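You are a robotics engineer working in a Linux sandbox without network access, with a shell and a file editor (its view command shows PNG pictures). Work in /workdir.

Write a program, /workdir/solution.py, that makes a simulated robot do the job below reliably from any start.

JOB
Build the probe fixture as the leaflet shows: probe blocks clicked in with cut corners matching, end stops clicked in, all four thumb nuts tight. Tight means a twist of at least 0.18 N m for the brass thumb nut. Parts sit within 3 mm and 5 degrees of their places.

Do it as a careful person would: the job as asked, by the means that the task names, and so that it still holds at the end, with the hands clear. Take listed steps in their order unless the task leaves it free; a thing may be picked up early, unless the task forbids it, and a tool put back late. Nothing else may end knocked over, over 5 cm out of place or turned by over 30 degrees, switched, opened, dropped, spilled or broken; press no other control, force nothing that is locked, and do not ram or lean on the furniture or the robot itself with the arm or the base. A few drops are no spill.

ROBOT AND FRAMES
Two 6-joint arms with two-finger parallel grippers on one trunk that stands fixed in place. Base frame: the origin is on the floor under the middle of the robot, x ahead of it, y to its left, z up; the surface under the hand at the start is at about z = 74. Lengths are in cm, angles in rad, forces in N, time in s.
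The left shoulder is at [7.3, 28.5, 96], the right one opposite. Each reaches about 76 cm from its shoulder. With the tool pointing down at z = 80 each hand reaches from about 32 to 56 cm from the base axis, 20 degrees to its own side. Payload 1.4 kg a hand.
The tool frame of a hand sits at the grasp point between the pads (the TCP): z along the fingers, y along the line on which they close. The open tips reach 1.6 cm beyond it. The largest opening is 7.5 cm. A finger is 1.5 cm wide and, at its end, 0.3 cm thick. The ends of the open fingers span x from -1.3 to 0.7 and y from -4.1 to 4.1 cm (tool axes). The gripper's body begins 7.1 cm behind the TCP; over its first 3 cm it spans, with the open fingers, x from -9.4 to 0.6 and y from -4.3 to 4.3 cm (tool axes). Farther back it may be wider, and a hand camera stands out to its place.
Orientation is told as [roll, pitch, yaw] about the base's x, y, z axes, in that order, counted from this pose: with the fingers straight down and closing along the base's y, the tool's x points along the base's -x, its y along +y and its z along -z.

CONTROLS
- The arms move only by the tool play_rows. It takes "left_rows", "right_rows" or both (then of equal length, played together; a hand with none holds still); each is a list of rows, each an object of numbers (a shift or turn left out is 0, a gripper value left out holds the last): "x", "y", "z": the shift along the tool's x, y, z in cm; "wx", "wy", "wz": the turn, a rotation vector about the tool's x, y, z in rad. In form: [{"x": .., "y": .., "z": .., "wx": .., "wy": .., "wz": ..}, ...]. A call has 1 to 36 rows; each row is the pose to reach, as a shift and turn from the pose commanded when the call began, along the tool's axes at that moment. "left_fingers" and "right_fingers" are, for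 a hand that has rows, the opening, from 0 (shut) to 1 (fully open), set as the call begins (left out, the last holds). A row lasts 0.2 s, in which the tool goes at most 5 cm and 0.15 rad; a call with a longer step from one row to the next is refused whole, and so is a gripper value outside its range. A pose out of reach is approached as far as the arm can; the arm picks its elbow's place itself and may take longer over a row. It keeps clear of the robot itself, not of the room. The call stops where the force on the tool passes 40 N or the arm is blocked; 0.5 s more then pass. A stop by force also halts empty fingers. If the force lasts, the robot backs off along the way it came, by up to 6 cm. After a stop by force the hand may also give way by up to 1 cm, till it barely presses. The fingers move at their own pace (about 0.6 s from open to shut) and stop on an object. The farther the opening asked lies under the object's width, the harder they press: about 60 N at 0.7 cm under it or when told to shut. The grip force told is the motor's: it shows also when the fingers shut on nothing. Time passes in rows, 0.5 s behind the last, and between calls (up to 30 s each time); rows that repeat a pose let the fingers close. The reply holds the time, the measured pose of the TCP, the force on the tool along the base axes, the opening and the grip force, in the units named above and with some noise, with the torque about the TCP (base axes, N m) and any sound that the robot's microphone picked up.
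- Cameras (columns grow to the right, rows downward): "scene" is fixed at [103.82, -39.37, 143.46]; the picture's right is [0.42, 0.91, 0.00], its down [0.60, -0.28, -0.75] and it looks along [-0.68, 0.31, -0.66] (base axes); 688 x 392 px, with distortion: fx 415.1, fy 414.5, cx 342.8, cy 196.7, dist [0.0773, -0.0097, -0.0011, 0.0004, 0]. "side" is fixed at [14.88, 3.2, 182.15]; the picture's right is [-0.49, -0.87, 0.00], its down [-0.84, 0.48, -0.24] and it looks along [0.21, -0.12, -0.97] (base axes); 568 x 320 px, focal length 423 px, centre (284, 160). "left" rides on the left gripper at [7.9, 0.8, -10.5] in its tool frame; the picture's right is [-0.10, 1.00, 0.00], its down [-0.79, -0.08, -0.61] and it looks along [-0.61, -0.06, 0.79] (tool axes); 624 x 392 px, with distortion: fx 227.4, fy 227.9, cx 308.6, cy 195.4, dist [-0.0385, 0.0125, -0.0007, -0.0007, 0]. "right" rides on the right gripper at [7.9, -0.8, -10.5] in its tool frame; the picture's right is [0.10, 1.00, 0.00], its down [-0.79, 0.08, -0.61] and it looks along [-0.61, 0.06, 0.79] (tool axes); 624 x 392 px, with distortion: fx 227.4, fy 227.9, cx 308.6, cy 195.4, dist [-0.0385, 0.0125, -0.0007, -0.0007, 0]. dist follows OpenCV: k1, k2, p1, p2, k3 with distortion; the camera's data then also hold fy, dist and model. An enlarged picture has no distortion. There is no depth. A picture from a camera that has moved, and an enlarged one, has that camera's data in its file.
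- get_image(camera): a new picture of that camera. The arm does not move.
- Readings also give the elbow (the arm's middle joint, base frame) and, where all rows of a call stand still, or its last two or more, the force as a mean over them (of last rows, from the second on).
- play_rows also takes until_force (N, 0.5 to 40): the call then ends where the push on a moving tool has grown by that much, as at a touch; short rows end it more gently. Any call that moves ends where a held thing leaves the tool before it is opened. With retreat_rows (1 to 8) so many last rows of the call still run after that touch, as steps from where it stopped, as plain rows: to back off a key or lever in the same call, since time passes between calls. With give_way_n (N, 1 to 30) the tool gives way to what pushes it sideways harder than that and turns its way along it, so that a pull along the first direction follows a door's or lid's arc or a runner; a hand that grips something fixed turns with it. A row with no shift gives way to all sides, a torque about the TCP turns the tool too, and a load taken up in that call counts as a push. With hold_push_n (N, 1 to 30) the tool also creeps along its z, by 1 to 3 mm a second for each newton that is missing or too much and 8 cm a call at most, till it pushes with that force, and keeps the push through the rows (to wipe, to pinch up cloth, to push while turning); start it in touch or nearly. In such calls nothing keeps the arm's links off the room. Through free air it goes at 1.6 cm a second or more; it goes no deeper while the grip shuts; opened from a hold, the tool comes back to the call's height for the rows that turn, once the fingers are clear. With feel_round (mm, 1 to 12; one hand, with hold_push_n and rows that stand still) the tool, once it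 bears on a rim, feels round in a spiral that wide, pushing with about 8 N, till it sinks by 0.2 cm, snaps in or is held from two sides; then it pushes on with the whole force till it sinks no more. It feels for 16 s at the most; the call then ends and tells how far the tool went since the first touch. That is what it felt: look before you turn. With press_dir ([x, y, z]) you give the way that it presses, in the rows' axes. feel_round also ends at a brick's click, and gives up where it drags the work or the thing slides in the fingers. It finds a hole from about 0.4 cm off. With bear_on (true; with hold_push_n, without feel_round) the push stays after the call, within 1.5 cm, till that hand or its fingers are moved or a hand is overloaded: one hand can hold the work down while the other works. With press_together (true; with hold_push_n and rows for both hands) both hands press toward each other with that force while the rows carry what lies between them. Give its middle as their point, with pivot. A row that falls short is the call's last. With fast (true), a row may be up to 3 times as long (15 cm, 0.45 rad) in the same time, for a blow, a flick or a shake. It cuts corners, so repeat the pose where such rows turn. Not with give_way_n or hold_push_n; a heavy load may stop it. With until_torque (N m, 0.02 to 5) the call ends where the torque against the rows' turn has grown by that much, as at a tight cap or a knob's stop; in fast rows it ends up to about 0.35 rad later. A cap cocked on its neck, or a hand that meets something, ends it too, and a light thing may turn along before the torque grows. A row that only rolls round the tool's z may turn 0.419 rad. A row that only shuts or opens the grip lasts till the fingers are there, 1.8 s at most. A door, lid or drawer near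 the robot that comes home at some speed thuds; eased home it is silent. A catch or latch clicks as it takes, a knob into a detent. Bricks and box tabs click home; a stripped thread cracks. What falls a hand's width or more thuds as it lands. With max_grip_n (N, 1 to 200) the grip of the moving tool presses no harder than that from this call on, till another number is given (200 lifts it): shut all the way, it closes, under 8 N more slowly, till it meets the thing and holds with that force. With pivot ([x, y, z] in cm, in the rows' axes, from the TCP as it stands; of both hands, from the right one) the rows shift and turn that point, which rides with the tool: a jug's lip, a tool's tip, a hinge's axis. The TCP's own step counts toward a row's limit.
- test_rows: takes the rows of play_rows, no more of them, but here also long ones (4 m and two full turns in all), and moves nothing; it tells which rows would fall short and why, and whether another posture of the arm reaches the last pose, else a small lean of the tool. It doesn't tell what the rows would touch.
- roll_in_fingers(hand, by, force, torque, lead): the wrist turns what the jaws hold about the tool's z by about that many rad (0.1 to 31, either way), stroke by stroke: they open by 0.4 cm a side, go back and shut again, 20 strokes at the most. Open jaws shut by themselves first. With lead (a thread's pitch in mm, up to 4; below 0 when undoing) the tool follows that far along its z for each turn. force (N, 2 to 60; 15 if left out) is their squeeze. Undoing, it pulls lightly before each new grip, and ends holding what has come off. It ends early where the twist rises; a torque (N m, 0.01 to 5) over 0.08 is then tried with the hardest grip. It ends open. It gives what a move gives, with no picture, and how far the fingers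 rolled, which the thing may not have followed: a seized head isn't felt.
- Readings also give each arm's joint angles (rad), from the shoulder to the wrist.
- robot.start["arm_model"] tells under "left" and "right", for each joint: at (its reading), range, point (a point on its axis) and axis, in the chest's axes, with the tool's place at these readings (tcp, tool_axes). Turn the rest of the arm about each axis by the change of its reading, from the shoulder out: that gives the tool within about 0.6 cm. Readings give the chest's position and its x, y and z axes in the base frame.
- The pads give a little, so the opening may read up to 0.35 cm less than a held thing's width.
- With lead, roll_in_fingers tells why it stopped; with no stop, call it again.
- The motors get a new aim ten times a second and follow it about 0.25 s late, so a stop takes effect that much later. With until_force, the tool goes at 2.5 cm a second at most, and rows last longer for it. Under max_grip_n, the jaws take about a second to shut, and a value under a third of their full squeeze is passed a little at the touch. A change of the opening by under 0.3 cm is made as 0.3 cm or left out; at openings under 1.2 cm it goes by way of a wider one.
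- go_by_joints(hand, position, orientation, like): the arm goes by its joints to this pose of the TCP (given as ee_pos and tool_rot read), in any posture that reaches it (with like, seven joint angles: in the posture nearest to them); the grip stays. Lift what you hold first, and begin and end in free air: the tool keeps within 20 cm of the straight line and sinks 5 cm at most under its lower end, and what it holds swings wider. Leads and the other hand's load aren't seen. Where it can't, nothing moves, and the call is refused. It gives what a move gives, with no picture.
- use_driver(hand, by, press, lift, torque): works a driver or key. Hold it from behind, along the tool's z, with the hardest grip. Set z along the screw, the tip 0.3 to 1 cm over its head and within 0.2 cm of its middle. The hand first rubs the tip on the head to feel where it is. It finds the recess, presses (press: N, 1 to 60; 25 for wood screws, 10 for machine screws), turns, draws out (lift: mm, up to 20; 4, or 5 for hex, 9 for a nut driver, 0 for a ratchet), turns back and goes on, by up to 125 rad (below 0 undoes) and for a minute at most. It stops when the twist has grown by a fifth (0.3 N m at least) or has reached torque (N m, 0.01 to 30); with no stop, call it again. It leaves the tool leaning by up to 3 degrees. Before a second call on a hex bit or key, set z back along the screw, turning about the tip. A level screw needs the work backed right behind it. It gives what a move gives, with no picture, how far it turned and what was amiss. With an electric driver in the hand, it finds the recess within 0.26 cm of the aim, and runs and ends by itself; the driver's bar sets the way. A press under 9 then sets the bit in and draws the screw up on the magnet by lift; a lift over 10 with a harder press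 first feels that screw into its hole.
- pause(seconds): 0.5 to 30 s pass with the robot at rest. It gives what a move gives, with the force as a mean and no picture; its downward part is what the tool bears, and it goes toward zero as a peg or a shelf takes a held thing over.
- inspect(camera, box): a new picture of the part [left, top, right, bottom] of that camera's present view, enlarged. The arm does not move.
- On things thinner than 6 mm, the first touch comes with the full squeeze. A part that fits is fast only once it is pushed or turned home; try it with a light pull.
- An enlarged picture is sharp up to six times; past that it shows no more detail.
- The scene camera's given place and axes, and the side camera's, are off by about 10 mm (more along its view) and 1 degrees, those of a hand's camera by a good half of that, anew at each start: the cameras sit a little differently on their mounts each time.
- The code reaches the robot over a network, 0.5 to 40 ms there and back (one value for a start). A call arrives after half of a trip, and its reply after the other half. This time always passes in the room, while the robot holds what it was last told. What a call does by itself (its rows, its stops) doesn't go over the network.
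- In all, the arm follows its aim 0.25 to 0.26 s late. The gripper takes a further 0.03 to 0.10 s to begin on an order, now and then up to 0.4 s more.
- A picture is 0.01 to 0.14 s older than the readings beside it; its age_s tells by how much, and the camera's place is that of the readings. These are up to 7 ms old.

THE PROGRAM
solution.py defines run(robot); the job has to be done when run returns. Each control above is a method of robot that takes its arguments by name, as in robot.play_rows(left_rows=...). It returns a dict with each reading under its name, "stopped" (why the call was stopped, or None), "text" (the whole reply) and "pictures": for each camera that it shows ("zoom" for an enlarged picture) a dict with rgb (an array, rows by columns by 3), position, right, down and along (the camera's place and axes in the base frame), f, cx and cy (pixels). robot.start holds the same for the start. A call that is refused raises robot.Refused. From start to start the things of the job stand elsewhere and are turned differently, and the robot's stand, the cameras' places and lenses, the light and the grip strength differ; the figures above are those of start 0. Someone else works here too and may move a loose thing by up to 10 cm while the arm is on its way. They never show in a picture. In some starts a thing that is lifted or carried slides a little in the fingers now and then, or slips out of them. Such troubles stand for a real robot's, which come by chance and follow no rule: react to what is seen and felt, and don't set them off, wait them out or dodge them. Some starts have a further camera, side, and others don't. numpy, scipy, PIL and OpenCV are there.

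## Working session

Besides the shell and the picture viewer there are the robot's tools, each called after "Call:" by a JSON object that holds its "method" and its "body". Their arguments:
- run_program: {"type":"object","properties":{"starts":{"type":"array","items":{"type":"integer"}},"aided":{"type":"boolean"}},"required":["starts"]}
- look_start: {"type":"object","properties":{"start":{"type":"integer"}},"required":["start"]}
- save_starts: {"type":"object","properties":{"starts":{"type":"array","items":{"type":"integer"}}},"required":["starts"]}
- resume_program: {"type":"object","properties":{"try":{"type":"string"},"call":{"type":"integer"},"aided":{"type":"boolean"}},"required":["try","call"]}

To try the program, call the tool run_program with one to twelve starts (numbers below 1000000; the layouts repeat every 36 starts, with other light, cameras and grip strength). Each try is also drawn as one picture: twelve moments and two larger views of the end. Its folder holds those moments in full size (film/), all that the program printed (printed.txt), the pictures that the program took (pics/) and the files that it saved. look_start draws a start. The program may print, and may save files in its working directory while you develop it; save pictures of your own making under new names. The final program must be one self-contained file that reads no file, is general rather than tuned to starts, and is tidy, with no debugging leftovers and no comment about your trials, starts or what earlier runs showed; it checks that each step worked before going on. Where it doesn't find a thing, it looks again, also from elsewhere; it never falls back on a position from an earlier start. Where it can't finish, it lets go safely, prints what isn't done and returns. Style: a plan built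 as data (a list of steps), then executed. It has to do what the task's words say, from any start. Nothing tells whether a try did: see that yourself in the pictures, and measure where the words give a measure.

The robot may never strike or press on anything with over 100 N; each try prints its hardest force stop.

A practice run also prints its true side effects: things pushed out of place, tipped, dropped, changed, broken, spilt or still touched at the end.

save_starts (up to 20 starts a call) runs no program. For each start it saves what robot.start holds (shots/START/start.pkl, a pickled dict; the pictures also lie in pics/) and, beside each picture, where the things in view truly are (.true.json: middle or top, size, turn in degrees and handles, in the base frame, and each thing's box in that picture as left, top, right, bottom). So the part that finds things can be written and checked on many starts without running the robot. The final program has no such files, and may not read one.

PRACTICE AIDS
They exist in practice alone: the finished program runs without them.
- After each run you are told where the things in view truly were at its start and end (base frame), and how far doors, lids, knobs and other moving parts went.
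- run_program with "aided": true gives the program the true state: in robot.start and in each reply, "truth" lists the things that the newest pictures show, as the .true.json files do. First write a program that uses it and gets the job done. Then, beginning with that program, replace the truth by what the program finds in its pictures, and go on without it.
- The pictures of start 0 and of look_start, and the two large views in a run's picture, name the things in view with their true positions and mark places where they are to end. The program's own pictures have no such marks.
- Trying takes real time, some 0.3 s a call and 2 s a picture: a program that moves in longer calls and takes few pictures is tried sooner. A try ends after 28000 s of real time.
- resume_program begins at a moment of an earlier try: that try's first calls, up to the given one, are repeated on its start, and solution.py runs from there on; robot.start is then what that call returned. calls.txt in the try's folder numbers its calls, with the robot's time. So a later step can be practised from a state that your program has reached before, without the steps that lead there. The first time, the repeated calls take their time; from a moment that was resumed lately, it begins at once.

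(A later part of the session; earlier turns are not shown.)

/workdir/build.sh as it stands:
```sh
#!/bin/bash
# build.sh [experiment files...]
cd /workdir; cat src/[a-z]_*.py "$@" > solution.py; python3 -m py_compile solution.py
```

```bash
cd /workdir && cat src/j_skills.py src/k_plan.py exp/dev.py exp/dev2.py exp/full.py exp/stop.py show.py tmp/ed.py lib.py
```

```text
# ---------------------------------------------------------------- taking, carrying and fitting parts

PECKS = 0.13 * np.array([(0, 0), (0, 0), (1, 0), (-1, 0), (0, 1), (0, -1), (1.3, 1.3), (-1.3, -1.3), (1.3, -1.3), (-1.3, 1.3)])
THREAD_PITCH, THREAD_LENGTH = 0.125, 0.8
TIGHT_TWIST = 0.28      # N m, with a margin over what the job asks for


def squeezed(kind, hand):
    """A part's pose in the tool's frame once the pads have lined it up."""
    middle, across = apply(hand, kind.middle), hand[1, :3]
    face = unit(across * [1, 1, 0]) if kind.round and abs(across[2]) < 0.7 else np.round(across / np.abs(across).max() * 0.5001)
    R = turn_between(hand[:3, :3] @ face, [0, 1, 0]) @ hand[:3, :3]
    return pose(R, middle * [1, 0, 1] - R @ kind.middle)


def check_hold(cell, arm, slide):
    """Makes sure that the arm still has its part, and sees how it sits in the fingers."""
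    part = arm.held
    part.T = arm.tool @ arm.hand
    R = np.kron(np.eye(2), arm.hand[:3, :3])
    prior = R.T @ np.diag(1 / np.square([slide, 0.04, slide, 0.01, 0.3 * slide, 0.01])) @ R
    if arm.width < 0.5:
        arm.held = None
        cell.lose(part)
    if not cell.see(arm, part, prior, 2.5 * slide):
        raise Trouble(f"the {part.name} doesn't sit in the fingers as it should")
    arm.hand = inv(arm.tool) @ part.T


def pick(cell, part, move):
    arm, kind = move.arm, part.kind
    log("pick", part.name, arm.name, f"cost {move.cost:.1f} open {move.opening:.1f} lean {math.degrees(math.acos(-(move.start @ move.hold)[2, 2])):.0f}", "rest", None if move.rest is None else six(move.rest))
    cell.go(arm, shift(z=HOVER) @ move.start @ move.hold, move.opening)
    cell.sight(arm)
    part.T, part.sure = move.start, False
    if not cell.see(arm, part, prior_of(part.T, 0.5, 0.2, 0.01, 0.04), 1.2):
        if kind is PLATES:
            cell.lose(part)
        raise Trouble(f"the {part.name} doesn't lie as it did")
    if norm(part.middle - apply(move.start, kind.middle)) > 0.9:
        raise Trouble(f"the {part.name} has been moved")
    T = part.T @ move.hold
    cell.mishaps.append((arm, T))
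    arm.follow(arm.line(shift(z=2.0) @ T), 0.6)
    arm.settle(shift(z=2.0) @ T, 0.15, PAD, 2)
    arm.follow(arm.line(T), 0.4)
    log("down", arm.miss(T, PAD))
    if arm.miss(T, PAD)[0][2] > 0.7:
        raise Trouble(f"the fingers didn't get down round the {part.name}")
    arm.settle(T, 0.15, PAD, 2)
    hand = inv(arm.tool) @ part.T
    arm.grip(0, max_grip_n=kind.grip)
    log("gripped", arm.width, move.width, arm.miss(T, PAD))
    if not -0.45 < arm.width - move.width < 0.25:
        arm.grip(move.opening)
        raise Trouble(f"the fingers didn't close on the {part.name} properly")
    hand[:3, 3] = (hand[:3, 3] + (inv(arm.tool) @ part.T)[:3, 3]) / 2
    arm.held, arm.hand = part, squeezed(kind, hand)
    cell.forget_views()
    cell.hints = [part.middle]
    arm.rise(HOVER, 0.4)
    log("lifted", (inverse(arm.aim, arm.side) - arm.q) / DEG, arm.force)
    check_hold(cell, arm, 0.3)
    cell.mishaps.pop()


def let_go(arm, room):
    """Opens the fingers by so much and lifts the hand clear."""
    arm.held.T, arm.held = arm.tool @ arm.hand, None
    arm.grip(arm.width + room)
    arm.rise(HOVER + 0.5, 0.5)


def put_down(cell, arm, rest):
    """Rests the part on the table."""
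    part, kind = arm.held, arm.held.kind
    cell.go(arm, shift(z=HOVER) @ rest @ inv(arm.hand))
    cell.sight(arm)
    if arm.width < 0.5:
        check_hold(cell, arm, 0.3)
    arm.follow(arm.line(shift(z=-0.25) @ rest @ inv(arm.hand)), 0.35)
    arm.push(0.5)
    let_go(arm, WIDE)
    settled = levelled(rest, resting_side(rest)[0])
    part.T, part.sure = rested(kind, settled[:3, :3], part.middle * [1, 1, 0]), False


def set_aside(cell, arm):
    """Rests the part wherever and however that is easiest."""
    kind = arm.held.kind
    sides = [np.eye(3)] + [R(k * math.pi / 2) for R in (rot_x, rot_y) for k in (1, -1) if kind is not PLATES]
    turns = np.array(ALL_ROUND) @ np.array(sides + [(arm.tool @ arm.hand)[:3, :3]])[:, None]
    rests = rested(kind, turns[:, None], cell.free_spots(arm.held)[:, None])
    tools = rests @ inv(arm.hand)
    costs = reach_costs(arm, tools) + 20 * ramp(clearance([], tools, 2.0), 0.2, -1.0) + 2 * (np.arange(len(turns)) > 0)[:, None, None]
    if not np.isfinite(costs).any():
        raise Trouble(f"there is no place to put the {kind.name} down")
    put_down(cell, arm, rests[np.unravel_index(costs.argmin(), costs.shape)])


def fetch(cell, kind, goal, sweep):
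    """Brings a loose part of a kind into a hand, held so that it can go to the goal.  Returns the arm."""
    def shun(arm, tools):
        return sum(3 * bump(tools[..., :3, 3], T[:3, 3], 1.5) * ramp(np.einsum("...ij,ij", tools[..., :3, :3], T[:3, :3]), 2.6, 3)
                   for who, T in cell.mishaps if who is arm) + np.zeros(tools.shape[:-2])

    parts = sorted(cell.loose(kind), key=lambda part: (part.failures, not part.sure, norm(part.middle - goal[:3, 3])))
    for part in parts:
        part.failures += 1
        for _ in range(5):
            cell.examine(part)
            move = plan_move(cell.arms, part, kind.copies(goal)[:24], sweep, cell.things,
                             [] if kind is PLATES else cell.free_spots(part), shun)
            if not np.isfinite(move.cost):
                log("no grasp", part.name, part.middle)
                break
            pick(cell, part, move)
            if move.rest is None:
                return move.arm
            put_down(cell, move.arm, move.rest)
    raise Trouble(f"no way was found to take a {kind.name} to its place")


def choose_goal(cell, arm, goal):
    """The best of the poses that leave the held part as it is at the goal, and the room to open the fingers there."""
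    kind = arm.held.kind
    goals = kind.copies(goal)
    tools = goals @ inv(arm.hand)
    gaps = np.array([clearance(cell.others(arm.held), tools, round(arm.width + more, 1), cap=0.4) for more in (0.1, NARROW, WIDE)])
    costs = reach_costs(arm, tools, 0.015) + 10 * ramp(gaps[1], 0.4, -0.6) + 0.2 * np.nan_to_num(np.abs(arm.joints(tools) - arm.q).max(-1))
    best = costs.argmin()
    log("goal", round(costs[best], 1), gaps[:, best], f"lean {math.degrees(math.acos(-tools[best, 2, 2])):.0f} slack {arm.slack(arm.joints(tools[best])):.2f}")
    if not np.isfinite(costs[best]) or gaps[0, best] < -0.25:
        raise Trouble(f"the {kind.name} can't be fitted the way it is held")
    return goals[best], WIDE if gaps[2, best] > 0.3 else NARROW if gaps[1, best] > 0.05 else 0.45


def offset(arm, goal):
    """The held part's shift from the goal."""
    return (arm.tool @ arm.hand)[:3, 3] - goal[:3, 3]


def touch_down(cell, arm, goal, mouth, nudge, force):
    """Lines the held part up just over the mouth of its place, so high above the goal, and lowers it onto that."""
    for height in (mouth + 1.2, mouth + 0.35):
        if offset(arm, goal)[2] > height - 0.5 or height < mouth + 0.5:
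            arm.follow(arm.line(shift(*nudge, height) @ goal @ inv(arm.hand)), 0.5)
    cell.sight(arm)
    check_hold(cell, arm, 0.12)
    arm.settle(shift(*nudge, mouth + 0.3) @ goal @ inv(arm.hand), 0.06, arm.hand[:3, 3], 6)
    log("above", six(inv(goal) @ arm.tool @ arm.hand) * [10, 10, 10, 57, 57, 57], offset(arm, goal) * 10)
    arm.follow(arm.line(shift(*nudge, mouth - 0.45) @ goal @ inv(arm.hand)), 0.25)
    arm.push(force)
    log("touched", six(inv(goal) @ arm.tool @ arm.hand) * [10, 10, 10, 57, 57, 57], offset(arm, goal) * 10)


def carry(cell, arm, goal, mouth):
    """Takes the held part to high over the goal and looks at both."""
    cell.go(arm, shift(z=max(HOVER, mouth + 1.5)) @ goal @ inv(arm.hand))
    cell.sight(arm)
    check_hold(cell, arm, 0.3)


def enter(cell, arm, goal, mouth, depth, force):
    """Feeds the held part into the mouth of its place.  Returns whether it went in by that depth."""
    for nudge in PECKS:
        touch_down(cell, arm, goal, mouth, nudge, force)
        if offset(arm, goal)[2] < mouth - depth:
            return True
        arm.push(0)
        arm.rise(0.6, 0.3)
    return False


def holds_fast(arm):
    """Whether what the fingers hold resists a light pull."""
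    start = arm.tool
    arm.rise(0.9, 0.3)
    risen = arm.tool[2, 3] - start[2, 3]
    log("pull", round(risen, 2))
    if risen < 0.4:
        arm.push(0)
    return risen < 0.4


def confirm(cell, arm, part, goal, across, upward):
    """Looks whether a part that has been let go sits at the goal, and if so takes it as fitted."""
    part.T, part.sure = goal, False
    cell.sight(arm)
    found = cell.see(arm, part, prior_of(goal, 0.3, 0.25, 0.03, 0.05), 0.6)
    away = part.T[:3, 3] - goal[:3, 3]
    if not found or norm(away[:2]) > across or abs(away[2]) > upward or tilt_of(inv(goal) @ part.T) > 5 * DEG:
        raise Trouble(f"the {part.name} doesn't sit in its place")
    part.fixed, cell.hints = True, []


def click_in(cell, kind, goal):
    """Sets a block or an end stop into its socket and presses it home."""
    arm = fetch(cell, kind, goal, 0)
    part, mouth = arm.held, 0.6
    goal, room = choose_goal(cell, arm, goal)
    carry(cell, arm, goal, mouth)
    heard = arm.heard
    if not enter(cell, arm, goal, mouth, 0.2, 3.5):
        if kind in BLOCKS:
            arm.hand = arm.hand @ pose(rot_z(math.pi))
        raise Trouble(f"the {kind.name} doesn't go into its socket")
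    for force in (7, 12, 17, 22, 27, 31, 35):
        if arm.heard > heard or arm.push(force):
            break
        log("press", force, offset(arm, goal) * 10, arm.force, arm.heard - heard)
    arm.push(1.5)
    arm.push(0)
    if arm.heard == heard and not holds_fast(arm):
        raise Trouble(f"the {kind.name} didn't click in")
    let_go(arm, room)
    confirm(cell, arm, part, goal, 0.3, 0.35)
    part.T, part.marks = goal, [(BLOCK[1], kind.colour, {})] * (kind in BLOCKS)


def slip_over(cell, kind, goal):
    """Lowers a spring over its post, or the plate over all four."""
    arm = fetch(cell, kind, goal, 0)
    part, mouth = arm.held, POST_TOP - goal[2, 3]
    goal, room = choose_goal(cell, arm, goal)
    carry(cell, arm, goal, mouth)
    if not enter(cell, arm, goal, mouth, 0.35, 1.5 + kind.weight):
        raise Trouble(f"the {kind.name} doesn't go over the posts")
    for _ in range(3):
        arm.follow(arm.line(goal @ inv(arm.hand)), 0.4)
        arm.push(1.5 + kind.weight)
        log("lowered", offset(arm, goal) * 10)
        if offset(arm, goal)[2] < 0.35:
            break
    let_go(arm, room)
    confirm(cell, arm, part, goal, 0.35, 0.5 if kind is SPRINGS else 0.3)
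    if kind is SPRINGS:
        part.T = goal


def widest_arc(cell, arm, nut, holds, place):
    """The hold that lets the arm turn a nut the farthest in one stroke, and the nut's poses along that stroke."""
    poses = pose(rot_z(-np.arange(48) * 7.5 * DEG), place)
    tools = poses @ holds[:, None]
    good = (arm.slack(arm.joints(tools)) > 0.08) & (arm.slack(arm.joints(shift(z=HOVER) @ tools)) > 0.02)
    if good.any():
        good[good] = clearance(cell.others(nut), tools[good], 3.8, cap=0.5) > 0.3
    runs = np.cumprod([np.roll(good, -k, 1) for k in range(36)], 0).sum(0)
    worth = runs * (1 - 0.8 * np.arccos(np.clip(-tools[..., 2, 2], -1, 1)) ** 2)
    k, first = np.unravel_index(worth.argmax(), worth.shape)
    return holds[k], poses[(first + np.arange(runs[k, first])) % len(poses)]


def start_nut(cell, goal):
    """Sets a nut on its post and turns it till the thread has caught.  Returns the nut."""
    arm = fetch(cell, NUTS, goal, 5)
    nut, mouth = arm.held, THREAD_LENGTH + 0.1
    _, poses = widest_arc(cell, arm, nut, inv(arm.hand)[None], goal[:3, 3])
    log("arc", len(poses))
    if len(poses) < 6:
        raise Trouble("the nut can't be turned the way it is held")
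    poses = poses[max(len(poses) - 20, 0) // 2:][:20]
    carry(cell, arm, poses[0], mouth)
    for nudge in PECKS:
        touch_down(cell, arm, poses[0], mouth, nudge, 2.5)
        height = offset(arm, goal)[2]
        arm.follow(arm.joints(shift(z=height) @ poses @ inv(arm.hand)), push=2.5)
        log("first stroke", offset(arm, goal) * 10)
        arm.push(0)
        if holds_fast(arm):
            let_go(arm, NARROW + 0.5)
            nut.T = shift(z=THREAD_LENGTH - 0.05) @ goal
            return nut
        arm.follow(arm.joints(shift(z=mouth + 0.8) @ poses[::-1] @ inv(arm.hand)))
    raise Trouble("the nut doesn't catch on its thread")


def run_down(cell, nut, goal):
    """Turns a nut that sits on its thread, stroke by stroke, till the twist shows that it is tight."""
    holds = Holds.of(NUTS)
    holds = holds.tools[np.abs(holds.pitches) < 50 * DEG, 0]
    options = [(arm, *widest_arc(cell, arm, nut, holds, goal[:3, 3])) for arm in cell.arms]
    arm, hold, poses = max(options, key=lambda option: len(option[2]) * (1.4 if option[0] in cell.out else 1))
    if len(poses) < 6:
        raise Trouble("the nut can't be reached for turning")
    log("run down", arm.name, len(poses), f"lean {math.degrees(math.acos(-hold[2, 2])):.0f}")
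    opening, advance = 3.8, THREAD_PITCH * (len(poses) - 1) / len(PITCHES)
    cell.go(arm, shift(z=HOVER) @ poses[0] @ hold, opening)
    cell.sight(arm)
    if not cell.see(arm, nut, prior_of(nut.T, 0.1, 0.3, 0.03, 0.01), 0.6) or norm((nut.T - goal)[:2, 3]) > 0.3:
        raise Trouble("the nut is not on its post")
    height = np.clip(nut.T[2, 3] - goal[2, 3], 0, THREAD_LENGTH)
    arm.follow(arm.line(shift(z=height) @ poses[0] @ hold), 0.5)
    for stroke in range(int((height + 0.35) / advance) + 2):
        way = arm.joints(shift(z=height) @ poses @ hold)
        if stroke:
            arm.follow(way[::-1])
        arm.settle(shift(z=height) @ poses[0] @ hold, 0.15, PAD, 1)
        arm.grip(0, max_grip_n=NUTS.grip)
        if arm.width < 2.0:
            raise Trouble("the nut is not on its post")
        arm.push(0)
        stopped = arm.follow(way, until_torque=TIGHT_TWIST)
        log("stroke", stroke, round(height, 2), stopped, arm.miss(shift(z=height) @ poses[-1] @ hold, PAD), (inverse(arm.aim, arm.side) - arm.q) / DEG, arm.reply[arm.name + "_wrist_torque"])
        height = max(height - advance, 0)
        arm.grip(opening)
        if stopped:
            arm.rise(HOVER)
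            confirm(cell, arm, nut, goal, 0.3, 0.2)
            return
    raise Trouble("the nut doesn't get tight")


def screw_on(cell, kind, goal):
    """Starts a nut on its post, unless one is there already, and tightens it."""
    started = [nut for nut in cell.parts(kind) if norm((nut.T - goal)[:2, 3]) < 0.3 and nut.T[2, 2] > 0.98 and nut.T[2, 3] < POST_TOP]
    nut = started[0] if started else start_nut(cell, goal)
    run_down(cell, nut, goal)
    nut.T = goal


# ---------------------------------------------------------------- the plan

@dataclass
class Step:
    task: str
    skill: callable
    kind: Kind
    carrier: str        # the thing that takes the part
    place: tuple        # the part's place on it


SIDES = {(True, True): "far left", (True, False): "far right", (False, True): "near left", (False, False): "near right"}


def corner(at):
    return SIDES[at[0] > 0, at[1] > 0]


PLAN = ([Step(f"click in the {kind.name}", click_in, kind, "base", (*at, BOARD_TOP + 0.1)) for kind, at in zip(BLOCKS, SOCKETS)]
        + [Step(f"put a spring on the {corner(at)} post", slip_over, SPRINGS, "base", (*at, BOARD_TOP)) for at in POSTS]
        + [Step("lay the floating plate on the springs", slip_over, PLATES, "base", (0, 0, BOARD_TOP + 2.6))]
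        + [Step(f"tighten a thumb nut on the {corner(at)} post", screw_on, NUTS, "base", (*at, BOARD_TOP + 2.6 + PLATE_TOP))
           for at in POSTS]
        + [Step(f"click in end stop {k + 1}", click_in, STOPS, PLATES.name, (*at, PLATE_TOP + 0.1)) for k, at in enumerate(POCKETS)])
ATTEMPTS = 8


def clear_hands(cell):
    """Lifts the working hand away and puts down what it holds."""
    for arm in list(cell.out):
        arm.push(0)
        if not arm.held and arm.reply[arm.name + "_gripper_force"] > 3:
            arm.grip(arm.width + NARROW)
        arm.rise(max(POST_TOP + 2 - arm.tool[2, 3], 1.5), 0.5)
        if arm.held:
            set_aside(cell, arm)


def carry_out(cell, step):
    """Tries a step till it has worked.  Returns what stood in its way if it never did."""
    trouble = None
    for _ in range(ATTEMPTS):
        try:
            if trouble:
                clear_hands(cell)
            step.skill(cell, step.kind, cell.named(step.carrier).T @ shift(*step.place))
            return None
        except (Trouble, cell.arms[0].robot.Refused) as error:
            log("TROUBLE", step.task, "-", error)
            trouble = error
    return trouble


def withdraw(cell):
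    """Leaves both hands empty and clear of the work."""
    for action in (lambda: clear_hands(cell), lambda: [cell.park(arm) for arm in list(cell.out)]):
        try:
            action()
        except (Trouble, cell.arms[0].robot.Refused) as error:
            print("While withdrawing:", error)


def run(robot):
    cell, left = Cell(robot), list(PLAN)
    try:
        cell.survey()
        checkpoint(cell, 0)
        while left:
            trouble = carry_out(cell, left[0])
            if trouble:
                raise trouble
            log("DONE", left[0].task)
            left.pop(0)
            checkpoint(cell, len(PLAN) - len(left))
    except (Trouble, robot.Refused) as error:
        print(f"Gave up: {error}. Not done: " + "; ".join(step.task for step in left) + ".")
    else:
        print("The probe fixture is built.")
    withdraw(cell)


import pickle, time, os, sys, traceback
np.set_printoptions(precision=2, suppress=True, linewidth=200)
_LOG = open('log.txt', 'a', buffering=1)
class Rec:
    """records calls for offline replay"""
    def __init__(s, robot):
        s._r = robot; s.start = robot.start; s.Refused = robot.Refused; s.n = 0; s.t = robot.start.get('t', 0)
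        s._f = open('rec.pkl', 'wb'); s._dump(('start', {}, robot.start)); s.npic = 0
    def _dump(s, item):
        name, kw, r = item
        if isinstance(r, dict):
            r = dict(r); r['pictures'] = {k: {**v, 'rgb': cv2.imencode('.png', v['rgb'])[1]} for k, v in (r.get('pictures') or {}).items()}
        pickle.dump((name, kw, r), s._f); s._f.flush()
    def __getattr__(s, name):
        def call(**kw):
            s.n += 1
            try: r = getattr(s._r, name)(**kw)
            except s.Refused as e:
                s._dump((name, kw, str(e))); raise
            s._dump((name, kw, r)); s.t = r.get('t', s.t)
            return r
        return call
_ROBOT = [None]
def log(*a):
    r = _ROBOT[0]
    print(f'[{r.n} {r.t:.0f}s]' if r else '', *a, file=_LOG)
def dev(robot):
    _ROBOT[0] = robot if 'npic' in vars(robot) else Rec(robot)
    return _ROBOT[0]
def keep(name, obj):
    pickle.dump(obj, open(name + '.pkl', 'wb'))
def packpic(p, **kw):
    return dict(rgb=p.rgb, f=p.f, cx=p.centre[0] + .5, cy=p.centre[1] + .5, T=p.T, **kw)
def _kinds(): return BLOCKS + [SPRINGS, NUTS, STOPS]
def snap(state, tag):
    class P(pickle.Pickler):
        def persistent_id(s, o):
            if isinstance(o, Rec): return 'robot'
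            if isinstance(o, Kind): return 'kind:' + o.name
            if isinstance(o, type) and globals().get(o.__name__) is o: return 'class:' + o.__name__
    P(open(f'snap_{tag}.pkl', 'wb')).dump(state)
    log('SNAP', tag, 'call', _ROBOT[0].n)
def restore(robot, path):
    class U(pickle.Unpickler):
        def persistent_load(s, p):
            if p == 'robot': return robot
            return next(k for k in _kinds() if k.name == p[5:]) if p.startswith('kind:') else globals()[p[6:]]
    return U(open('/workdir/runs/' + path, 'rb')).load()

def _kinds(): return BLOCKS + [SPRINGS, NUTS, STOPS, PLATES]
_NP = [0]
def pics_out(pics, tag, solids=()):
    if not _ROBOT[0]: return
    for pic in pics:
        im = pic.rgb.copy()
        for so in solids:
            so = so[pic.depth(so) > 1]
            if len(so) > 2: cv2.polylines(im, [cv2.convexHull((np.clip(pic.project(so), -3000, 3000) * 16).astype(np.int32))], True, (255, 0, 255), 1, cv2.LINE_AA, 4)
        t = f'{_ROBOT[0].n} {tag}'
        cv2.putText(im, t, (4, 16), 0, .45, (0, 0, 0), 3); cv2.putText(im, t, (4, 16), 0, .45, (255, 255, 0), 1)
        _NP[0] += 1; cv2.imwrite(f'v{_ROBOT[0].n:04d}_{_NP[0]:04d}.jpg', im[..., ::-1])
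def checkpoint(cell, k):
    for p in cell.wides + cell.views: p.channels = {}
    snap(cell, str(k))
    log('CPU', round(time.process_time()), 'wall', round(time.time() - _T0))
    if k >= STOP_AT: raise SystemExit0()
class SystemExit0(Exception): pass
_T0 = time.time()
STOP_AT = 99

_run0 = run
def run(robot):
    robot = dev(robot)
    try: _run0(robot)
    except SystemExit0: pass
    except Exception: print(traceback.format_exc()[-1200:]); log(traceback.format_exc())
STOP_AT = 0
#!/usr/bin/env python3
"""show.py [rundir] [from] [to] [cols] [scale]: tiles the v*.png of a run into tmp/a.png"""
import sys,glob,os,cv2,numpy as np
a=sys.argv[1:]
d=sorted(glob.glob('/workdir/runs/*'))[-1] if not a or a[0]=='-' else glob.glob('/workdir/runs/'+a[0]+'*')[0]
lo,hi,cols,sc=(int(a[1]) if len(a)>1 else 0),(int(a[2]) if len(a)>2 else 99999),(int(a[3]) if len(a)>3 else 3),(float(a[4]) if len(a)>4 else 1)
fs=[f for f in sorted(glob.glob(d+'/v*.??g')) if lo<=int(os.path.basename(f)[1:5])<=hi][:30]
if os.path.exists('/workdir/tmp/a.png'):os.remove('/workdir/tmp/a.png')
H=int(388*sc);ims=[cv2.imread(f) for f in fs];ims=[cv2.resize(i,(int(i.shape[1]*H/i.shape[0]),H),interpolation=cv2.INTER_AREA if H<i.shape[0] else cv2.INTER_CUBIC) for i in ims]
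W=int(624*sc)*cols;rows=[];x=W
for i in ims:
    if x+i.shape[1]>W:rows.append(np.zeros((H,W,3),np.uint8));x=0
    rows[-1][:,x:x+i.shape[1]]=i;x+=i.shape[1]
cv2.imwrite('/workdir/tmp/a.png',np.vstack(rows));print(d,[os.path.basename(f)[1:5] for f in fs])
def sub(p,*pairs):
    p='/workdir/'+p;s=open(p).read()
    for a,b in pairs:
        assert s.count(a)==1,(p,a,s.count(a))
        s=s.replace(a,b)
    open(p,'w').write(s)
def between(p,a,b,new):
    p='/workdir/'+p;s=open(p).read();i=s.index(a);j=s.index(b,i) if b else len(s)
    open(p,'w').write(s[:i]+new+s[j:])
"""offline helpers: exec(open('lib.py').read())"""
import glob,pickle,sys,os,json
for _f in sorted(glob.glob('/workdir/src/[a-z]_*.py')):exec(compile(open(_f).read(),_f,'exec'))
np.set_printoptions(precision=2,suppress=True,linewidth=200)
def log(*a):print(*a)
def records(d):
    f=open(d+'/rec.pkl','rb')
    while True:
        try:n,kw,r=pickle.load(f)
        except Exception:return
        yield n,kw,r
def decode(r):
    if isinstance(r,dict):r={**r,'pictures':{k:{**v,'rgb':cv2.imdecode(v['rgb'],1)} for k,v in r['pictures'].items()}}
    return r
def save(img,name='/workdir/tmp/a.png'):cv2.imwrite(name,np.ascontiguousarray(img[...,::-1]))
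def tile(imgs,cols,scale=1):
    imgs=[cv2.resize(i,None,fx=scale,fy=scale,interpolation=cv2.INTER_AREA if scale<1 else cv2.INTER_CUBIC) for i in imgs]
    h=max(i.shape[0] for i in imgs);w=max(i.shape[1] for i in imgs)
    out=np.zeros((h*((len(imgs)+cols-1)//cols),w*cols,3),np.uint8)
    for k,i in enumerate(imgs):out[k//cols*h:k//cols*h+i.shape[0],k%cols*w:k%cols*w+i.shape[1]]=i
    return out
def draw(img,pic,solids,col=(255,0,255),s=1):
    for so in solids:
        uv=(np.clip(pic.project(so),-3000,3000)+.5)*s-.5
        cv2.polylines(img,[cv2.convexHull((uv*16).astype(np.int32))],True,col,1,cv2.LINE_AA,4)
    return img
def label(img,t):
    cv2.putText(img,str(t),(4,16),0,.5,(0,0,0),3);cv2.putText(img,str(t),(4,16),0,.5,(255,255,0),1);return img
def unpack(d):return Picture(d,d['T'])
def tri(obs):
    A=np.zeros((3,3));b=np.zeros(3);L=[]
    for p,uv in obs:
        d=unit(p.rays(uv));P=np.eye(3)-np.outer(d,d);A+=P;b+=P@p.T[:3,3];L.append((P,p.T[:3,3]))
    X=np.linalg.solve(A,b);return X,round(max(norm(P@(X-o)) for P,o in L),3)
def solve_dims(obs,g0):
    """obs: list of (picture, [(expr, uv)])"""
    from scipy.optimize import least_squares
    names=list(g0);x0=list(g0.values())
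    for p,o in obs:
        X=np.array([eval(a,dict(g0)) for a,b in o],float);U=np.array([(np.array(b)-p.centre)/p.f for a,b in o])
        ok,r,t=cv2.solvePnP(X,U,np.eye(3),None,flags=cv2.SOLVEPNP_SQPNP);x0+=[*t.ravel(),*r.ravel()]
    def res(x):
        g=dict(zip(names,x));out=[]
        for k,(p,o) in enumerate(obs):
            c=apply(motion(x[len(names)+6*k:][:6]),[eval(a,g) for a,b in o]);out.append((c[:,:2]/c[:,2:]*p.f+p.centre-[b for a,b in o]).ravel())
        return np.concatenate(out)
    s=least_squares(res,x0,loss='soft_l1');print({n:round(float(v),2) for n,v in zip(names,s.x)},res(s.x).std().round(2))
def _kinds(): return BLOCKS + [SPRINGS, NUTS, STOPS]
def restore(path,robot=None):
    class U(pickle.Unpickler):
        def persistent_load(s, p):
            if p == 'robot': return robot
            return next(k for k in _kinds() if k.name == p[5:]) if p.startswith('kind:') else globals()[p[6:]]
    return U(open(path, 'rb')).load()
def unpack(d):
    p=Picture(d,d['T'])
    if 'hidden' in d:p.hidden=d['hidden']
    return p
def _kinds(): return BLOCKS + [SPRINGS, NUTS, STOPS, PLATES]
def pics_out(*a,**k):pass
```

```bash
cd /workdir && echo "STOP_AT = 99
ATTEMPTS = 2" > exp/stop.py && ./build.sh exp/dev.py exp/dev2.py exp/full.py exp/stop.py
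```

```text
(no output)
```

Call:
{"method": "run_program", "body": {"starts": [0,18]}}

```text
start 0: the program ran to its end; ended at 153 s after 101 calls; force stops 0; side effects: none; picture: runs/024_start0/film.png
truly, at the start (base frame, cm): white floating plate middle [39.6, 25.0, 75.3], turned -63.0 degrees; steel spring middle [62.4, -28.6, 75.3], turned -47.0 degrees; steel spring middle [34.8, -46.9, 75.3], turned -90.0 degrees; steel spring middle [27.0, -29.8, 75.3], turned -58.0 degrees; steel spring middle [29.6, -7.1, 75.3], turned 8.0 degrees; red probe block middle [51.4, -29.9, 76.3], turned -88.0 degrees; yellow probe block middle [26.4, -14.2, 75.5], turned -8.0 degrees; blue probe block middle [51.2, -24.4, 76.3], turned -88.0 degrees; green probe block middle [63.9, -33.4, 75.5], turned -159.0 degrees; brass thumb nut middle [36.3, -17.7, 75.7], turned -98.0 degrees; orange end stop middle [45.3, -19.1, 75.8], turned -88.0 degrees; brass thumb nut middle [35.0, -24.8, 75.7], turned -88.0 degrees; orange end stop middle [45.4, -24.6, 75.8], turned -88.0 degrees; brass thumb nut middle [38.3, -29.9, 75.7], turned -40.0 degrees; orange end stop middle [45.6, -30.1, 75.8], turned -88.0 degrees; brass thumb nut middle [41.3, -50.2, 75.0], turned -41.0 degrees
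truly, at the end (base frame, cm): white floating plate middle [39.6, 25.0, 75.3], turned -63.0 degrees; steel spring middle [62.4, -28.6, 75.3], turned -47.0 degrees; steel spring middle [34.8, -46.9, 75.3], turned -90.0 degrees; steel spring middle [27.0, -29.8, 75.3], turned -58.0 degrees; steel spring middle [29.6, -7.1, 75.3], turned 8.0 degrees; red probe block middle [51.4, -29.9, 76.3], turned -88.0 degrees; yellow probe block middle [26.4, -14.2, 75.5], turned -8.0 degrees; blue probe block middle [51.2, -24.4, 76.3], turned -88.0 degrees; green probe block middle [62.2, -43.1, 75.5], turned -140.0 degrees; brass thumb nut middle [36.3, -17.7, 75.7], turned -98.0 degrees; orange end stop middle [45.3, -19.1, 75.8], turned -88.0 degrees; brass thumb nut middle [35.0, -24.8, 75.7], turned -88.0 degrees; orange end stop middle [45.4, -24.6, 75.8], turned -88.0 degrees; brass thumb nut middle [38.3, -29.9, 75.7], turned -40.0 degrees; orange end stop middle [45.6, -30.1, 75.8], turned -88.0 degrees; brass thumb nut middle [41.3, -50.2, 75.0], turned -41.0 degrees
Gave up: the green probe block is not where it was. Not done: click in the green probe block; click in the blue probe block; click in the yellow probe block; click in the red probe block; put a spring on the far left post; put a spring on the far right post; put a spring on the near left post; put a spring on the near right post; lay the floating plate on the springs; tighten a thumb nut on the far left post; tighten a thumb nut on the far right post; tighten a thumb nut on the near left post; tighten a thumb nut on the near right post; click in end stop 1; click in end stop 2; click in end stop 3; click in end stop 4.

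start 18: the program ran to its end; ended at 630 s after 475 calls; force stops 0; side effects: none; picture: runs/024_start18/film.png
truly, at the start (base frame, cm): white floating plate middle [32.5, 40.2, 75.3], turned -85.0 degrees; steel spring middle [33.8, 22.1, 75.3], turned -131.0 degrees; steel spring middle [34.7, -34.3, 75.3], turned -13.0 degrees; steel spring middle [29.8, 2.8, 75.3], turned -150.0 degrees; steel spring middle [50.3, -30.1, 75.3], turned 154.0 degrees; red probe block middle [49.0, -17.0, 76.3], turned -91.0 degrees; yellow probe block middle [31.7, 8.0, 75.5], turned 20.0 degrees; blue probe block middle [49.1, -11.5, 76.3], turned -91.0 degrees; green probe block middle [39.3, -32.8, 75.5], turned 166.0 degrees; brass thumb nut middle [29.8, 16.4, 75.0], turned 85.0 degrees; orange end stop middle [43.4, -5.9, 75.8], turned -91.0 degrees; brass thumb nut middle [32.9, -11.3, 75.7], turned -91.0 degrees; orange end stop middle [43.3, -11.4, 75.8], turned -91.0 degrees; brass thumb nut middle [32.8, -16.8, 75.7], turned -91.0 degrees; orange end stop middle [43.2, -16.9, 75.8], turned -91.0 degrees; brass thumb nut middle [26.1, -29.1, 75.0], turned 85.0 degrees
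truly, at the end (base frame, cm): white floating plate middle [32.5, 40.2, 75.3], turned -85.0 degrees; steel spring middle [50.8, 22.2, 77.1], turned 17.0 degrees; steel spring middle [34.8, -34.5, 75.3], turned -12.0 degrees; steel spring middle [50.9, 3.9, 77.1], turned 165.0 degrees; steel spring middle [50.3, -30.1, 75.3], turned 154.0 degrees; red probe block middle [48.3, 15.0, 77.4], turned -90.0 degrees; yellow probe block middle [48.3, 11.1, 77.4], turned -90.0 degrees; blue probe block middle [41.7, 14.9, 77.4], turned -90.0 degrees; green probe block middle [41.7, 11.0, 77.4], turned -90.0 degrees; brass thumb nut middle [29.8, 16.4, 75.0], turned 85.0 degrees; orange end stop middle [43.4, -5.9, 75.8], turned -91.0 degrees; brass thumb nut middle [32.9, -11.2, 75.7], turned -91.0 degrees; orange end stop middle [43.3, -11.4, 75.8], turned -91.0 degrees; brass thumb nut middle [32.8, -16.8, 75.7], turned -91.0 degrees; orange end stop middle [43.2, -16.9, 75.8], turned -91.0 degrees; brass thumb nut middle [26.1, -29.1, 75.0], turned 85.0 degrees
Gave up: the spring is not where it was. Not done: put a spring on the near left post; put a spring on the near right post; lay the floating plate on the springs; tighten a thumb nut on the far left post; tighten a thumb nut on the far right post; tighten a thumb nut on the near left post; tighten a thumb nut on the near right post; click in end stop 1; click in end stop 2; click in end stop 3; click in end stop 4.
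```

```bash
cd /workdir && cut -c1-170 runs/024_start0/log.txt
```

```text
[3 4s] marks left 7.75 0.96 188 [-2.5 -8.3 -7.2  0.9  1.1 -2.5]
[5 5s] marks left 0.46 0.96 193 [-3.7  1.2  0.5  0.1  0.4  0.1]
[7 8s] marks left 1.0 0.85 154 [-1.7 -2.7  1.5 -0.5  0.1  0.1]
[9 13s] marks left 1.02 0.87 133 [ 3.8 -0.7 -0.7 -0.4  0.3 -0.3]
[11 16s] marks left 0.33 0.94 355 [ 4.6  1.1  0.4 -0.3 -0.3 -0. ]
[13 19s] marks left 0.21 0.85 312 [-1.8 -4.   0.4 -0.1  0.2 -0.3]
[15 23s] marks left 0.23 0.88 350 [-2.3  1.9  0.9  0.   0.4 -0.2]
[17 29s] marks left 0.14 0.96 351 [-0.5  0.1  0.6  0.2  0.3  0.2]
[20 33s] fingers left 7.49 0.89 168 [ 0.3 -0.4 -2.7  0.1 -0.3  0.2]
[22 34s] fingers left 2.44 0.96 371 [-0.3 -0.2  0.6 -0.   0.5  0.3]
[26 41s] marks right 7.62 0.96 204 [ 7.1 15.6 10.9  4.  -3.9  1. ]
[28 43s] marks right 0.38 0.96 191 [ 0.  -0.3 -2.  -0.2 -0.1 -0.1]
[30 46s] marks right 1.12 0.92 162 [ 0.  -0.2 -3.9 -1.6 -0.4 -0.2]
[32 50s] marks right 0.76 0.91 157 [-2.8 -4.5 -1.3 -0.4  1.2 -0. ]
[34 53s] marks right 0.43 0.75 356 [-10.2   0.3   3.1  -0.1   0.9   0.1]
[36 56s] marks right 0.25 0.94 383 [-3.3  2.3  1.5  0.1 -0.5  0.1]
[38 59s] marks right 0.2 0.84 324 [-2.3 -2.1  1.8 -0.1  0.1  0. ]
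[40 62s] marks right 0.19 0.84 209 [-1.7  0.1  1.2 -0.1 -0.   0. ]
[43 68s] fingers right 7.49 0.87 162 [-1.   0.3 -1.   0.5 -0.1  0.8]
[45 70s] fingers right 2.41 0.83 325 [-0.5 -0.4  0.8  0.1  0.7 -0.7]
[48 74s] marks right 0.13 0.86 121 [-2.5  0.  -2.2 -0.3  0.1  0.2]
[51 77s] marks right 0.21 0.78 90 [-1.1  0.2 -1.9 -0.2  0.1  0. ]
[54 82s] marks right 0.1 0.83 158 [ 0.5  0.8 -0.  -0.1  0.  -0. ]
[57 86s] marks right 0.12 0.96 182 [ 0.5 -0.9 -1.8 -0.1 -0.1 -0.2]
[60 88s] marks right 0.1 0.95 212 [ 0.4  2.1 -1.6  0.2 -0.   0.2]
[63 92s] marks right 0.12 0.82 36 [-0.2 -1.2 -0.7 -0.  -0.   0. ]
[67 99s] marks left 0.16 0.8 141 [-0.  -1.4  0.2 -0.  -0.1 -0.1]
[70 102s] marks left 0.1 0.96 133 [-0.2 -2.7 -0.2 -0.1 -0.2 -0.2]
[71 102s] leaflet [18.2   4.    0.    0.    0.   -0.07]
[71 102s] refit tray 0.85 615 [ -1.74 -25.32   0.     0.    -0.     1.6 ]
[71 102s] refit floating plate 0.93 1765 [-5.41 27.03  0.01 -0.   -0.   26.44]
[71 102s] heat green probe block 0.77 [ 18.  -32.    1.2]
[71 102s] identify green probe block 1 [ 18.53 -31.62   1.73] up [-0. -0.  1.] yaw -69 m 0.76 fill 0.98 score 10.4 gap 0.41
[71 102s] heat blue probe block 0.89 [  6.4 -23.2   1.9]
[71 102s] identify blue probe block 2 [  5.93 -22.61   2.6 ] up [-0. -0.  1.] yaw -179 m 0.80 fill 0.93 score 15.2 gap 0.57
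[71 102s] heat red probe block 0.83 [  6.  -28.    1.9]
[71 102s] identify red probe block 2 [  6.18 -28.06   2.52] up [-0.  0.  1.] yaw -178 m 0.83 fill 0.94 score 15.9 gap 0.49
[71 102s] heat yellow probe block 0.84 [ -4.  -48.4   1.2]
[71 102s] identify thumb nut 2 [ -3.82 -48.33   1.5 ] up [-0. -0.  1.] yaw 2 m 0.78 fill 0.95 score 11.6 gap 0.02
[71 102s] heat yellow probe block 0.8 [  0.4 -28.    1.9]
[71 102s] identify end stop 1 [  0.66 -28.02   1.97] up [0. 0. 1.] yaw 2 m 0.98 fill 0.98 score 8.8 gap -0.08
[71 102s] heat yellow probe block 0.77 [-19.2 -12.8   1.2]
[71 102s] identify yellow probe block 1 [-18.66 -12.26   1.45] up [0. 0. 1.] yaw 82 m 0.77 fill 0.98 score 11.0 gap 0.13
[71 102s] heat yellow probe block 0.76 [  0.4 -22.4   1.9]
[71 102s] identify end stop 1 [  0.49 -22.49   2.04] up [0. 0. 1.] yaw 2 m 0.98 fill 0.98 score 8.9 gap -0.01
[71 102s] heat yellow probe block 0.75 [-10.  -22.8   1.9]
[71 102s] identify thumb nut 1 [-10.01 -23.05   2.64] up [0. 0. 1.] yaw 0 m 0.90 fill 0.86 score 8.3 gap 0.46
[71 102s] heat yellow probe block 0.74 [ -8.8 -15.2   1.9]
[71 102s] identify thumb nut 1 [ -8.69 -15.69   2.28] up [0. 0. 1.] yaw 0 m 0.89 fill 0.91 score 9.1 gap 0.11
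[71 102s] heat yellow probe block 0.73 [  0.8 -33.6   1.9]
[71 102s] identify end stop 1 [  0.72 -33.61   2.17] up [ 0. -0.  1.] yaw 2 m 0.93 fill 0.98 score 8.3 gap 0.12
[71 102s] heat yellow probe block 0.68 [  0.4 -17.2   1.9]
[71 102s] identify end stop 1 [  0.41 -16.78   1.88] up [0.04 0.09 1.  ] yaw 0 m 1.00 fill 0.98 score 8.2 gap -0.23
[71 102s] heat yellow probe block 0.66 [ -6.8 -28.    1.9]
[71 102s] identify thumb nut 1 [ -6.82 -28.09   2.62] up [ 0. -0.  1.] yaw 0 m 0.76 fill 0.79 score 7.0 gap 0.44
[71 102s] heat spring 0.62 [ 17.2 -26.8   1.2]
[71 102s] identify spring 1 [ 17.64 -26.51   0.83] up [-0.  0.  1.] yaw 2 m 0.76 fill 0.93 score 6.6 gap -0.47
[71 102s] heat spring 0.57 [-10.4 -45.2   1.2]
[71 102s] identify spring 2 [-10.27 -45.05   1.22] up [-0. -0.  1.] yaw 3 m 0.70 fill 0.90 score 7.6 gap -0.08
[71 102s] heat spring 0.55 [-15.2  -5.2   1.2]
[71 102s] identify spring 2 [-15.39  -4.98   1.02] up [0.01 0.04 1.  ] yaw -1 m 0.61 fill 0.86 score 6.6 gap -0.31
[71 102s] heat spring 0.5 [ -7.2 -11.6   1.2]
[71 102s] identify spring 1 [ -7.01 -11.68   1.31] up [ 0.  1. -0.] yaw 90 m 0.38 fill 0.73 score 3.5 gap -0.52
[71 102s] SNAP 0 call 71
[71 102s] CPU 19 wall 157
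[74 122s] marks right 0.11 0.97 56 [-1.1 -0.1  0.1 -0.1 -0.1  0.1]
[77 126s] marks right 0.11 0.91 129 [ 1.3  0.8 -0.6 -0.2  0.1 -0.2]
[78 126s] identify green probe block 2 [ 19.1  -31.62   1.46] up [0. 0. 1.] yaw 111 m 0.43 fill 0.92 score 13.4 gap 0.13
[80 129s] marks right 0.13 0.82 167 [ 2.2 -3.3  0.2  0.  -0.  -0. ]
[81 129s] key green probe block [-0.33  0.88  0.34] 0.0
[83 132s] marks right 0.11 0.69 105 [-0.2 -1.   0.6  0.2  0.1  0.3]
[84 132s] key green probe block [0.22 0.9  0.37] -0.02
[86 134s] marks right 0.11 0.0 0 [0. 0. 0. 0. 0. 0.]
[87 134s] key green probe block [-0.03  0.93  0.37] -0.03
[87 134s] keyed green probe block -69 [-0. -0.  1.]
[87 134s] pick green probe block right cost 2.7 open 4.4 lean 30 rest None
[89 138s] marks right 0.1 1.0 42 [ 0.4  0.2  0.4 -0.  -0.   0. ]
[90 138s] see green probe block [ 0.  0. -0.  0.  0.  0.] m 0.00 n 0 fill 0.00
[90 138s] TROUBLE click in the green probe block - the green probe block doesn't lie as it did
[94 142s] marks right 0.09 0.85 141 [-0.5  0.4  0.9  0.1 -0.1  0.3]
[97 146s] marks right 0.11 0.81 25 [ 0.3 -0.4  0.3 -0.2 -0.   0. ]
[98 146s] identify green probe block 2 [ 16.89 -32.67   4.  ] up [ 0.58  0.56 -0.59] yaw -132 m 0.02 fill 0.11 score -7.9 gap 1.62
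[98 146s] TROUBLE click in the green probe block - the green probe block is not where it was
```

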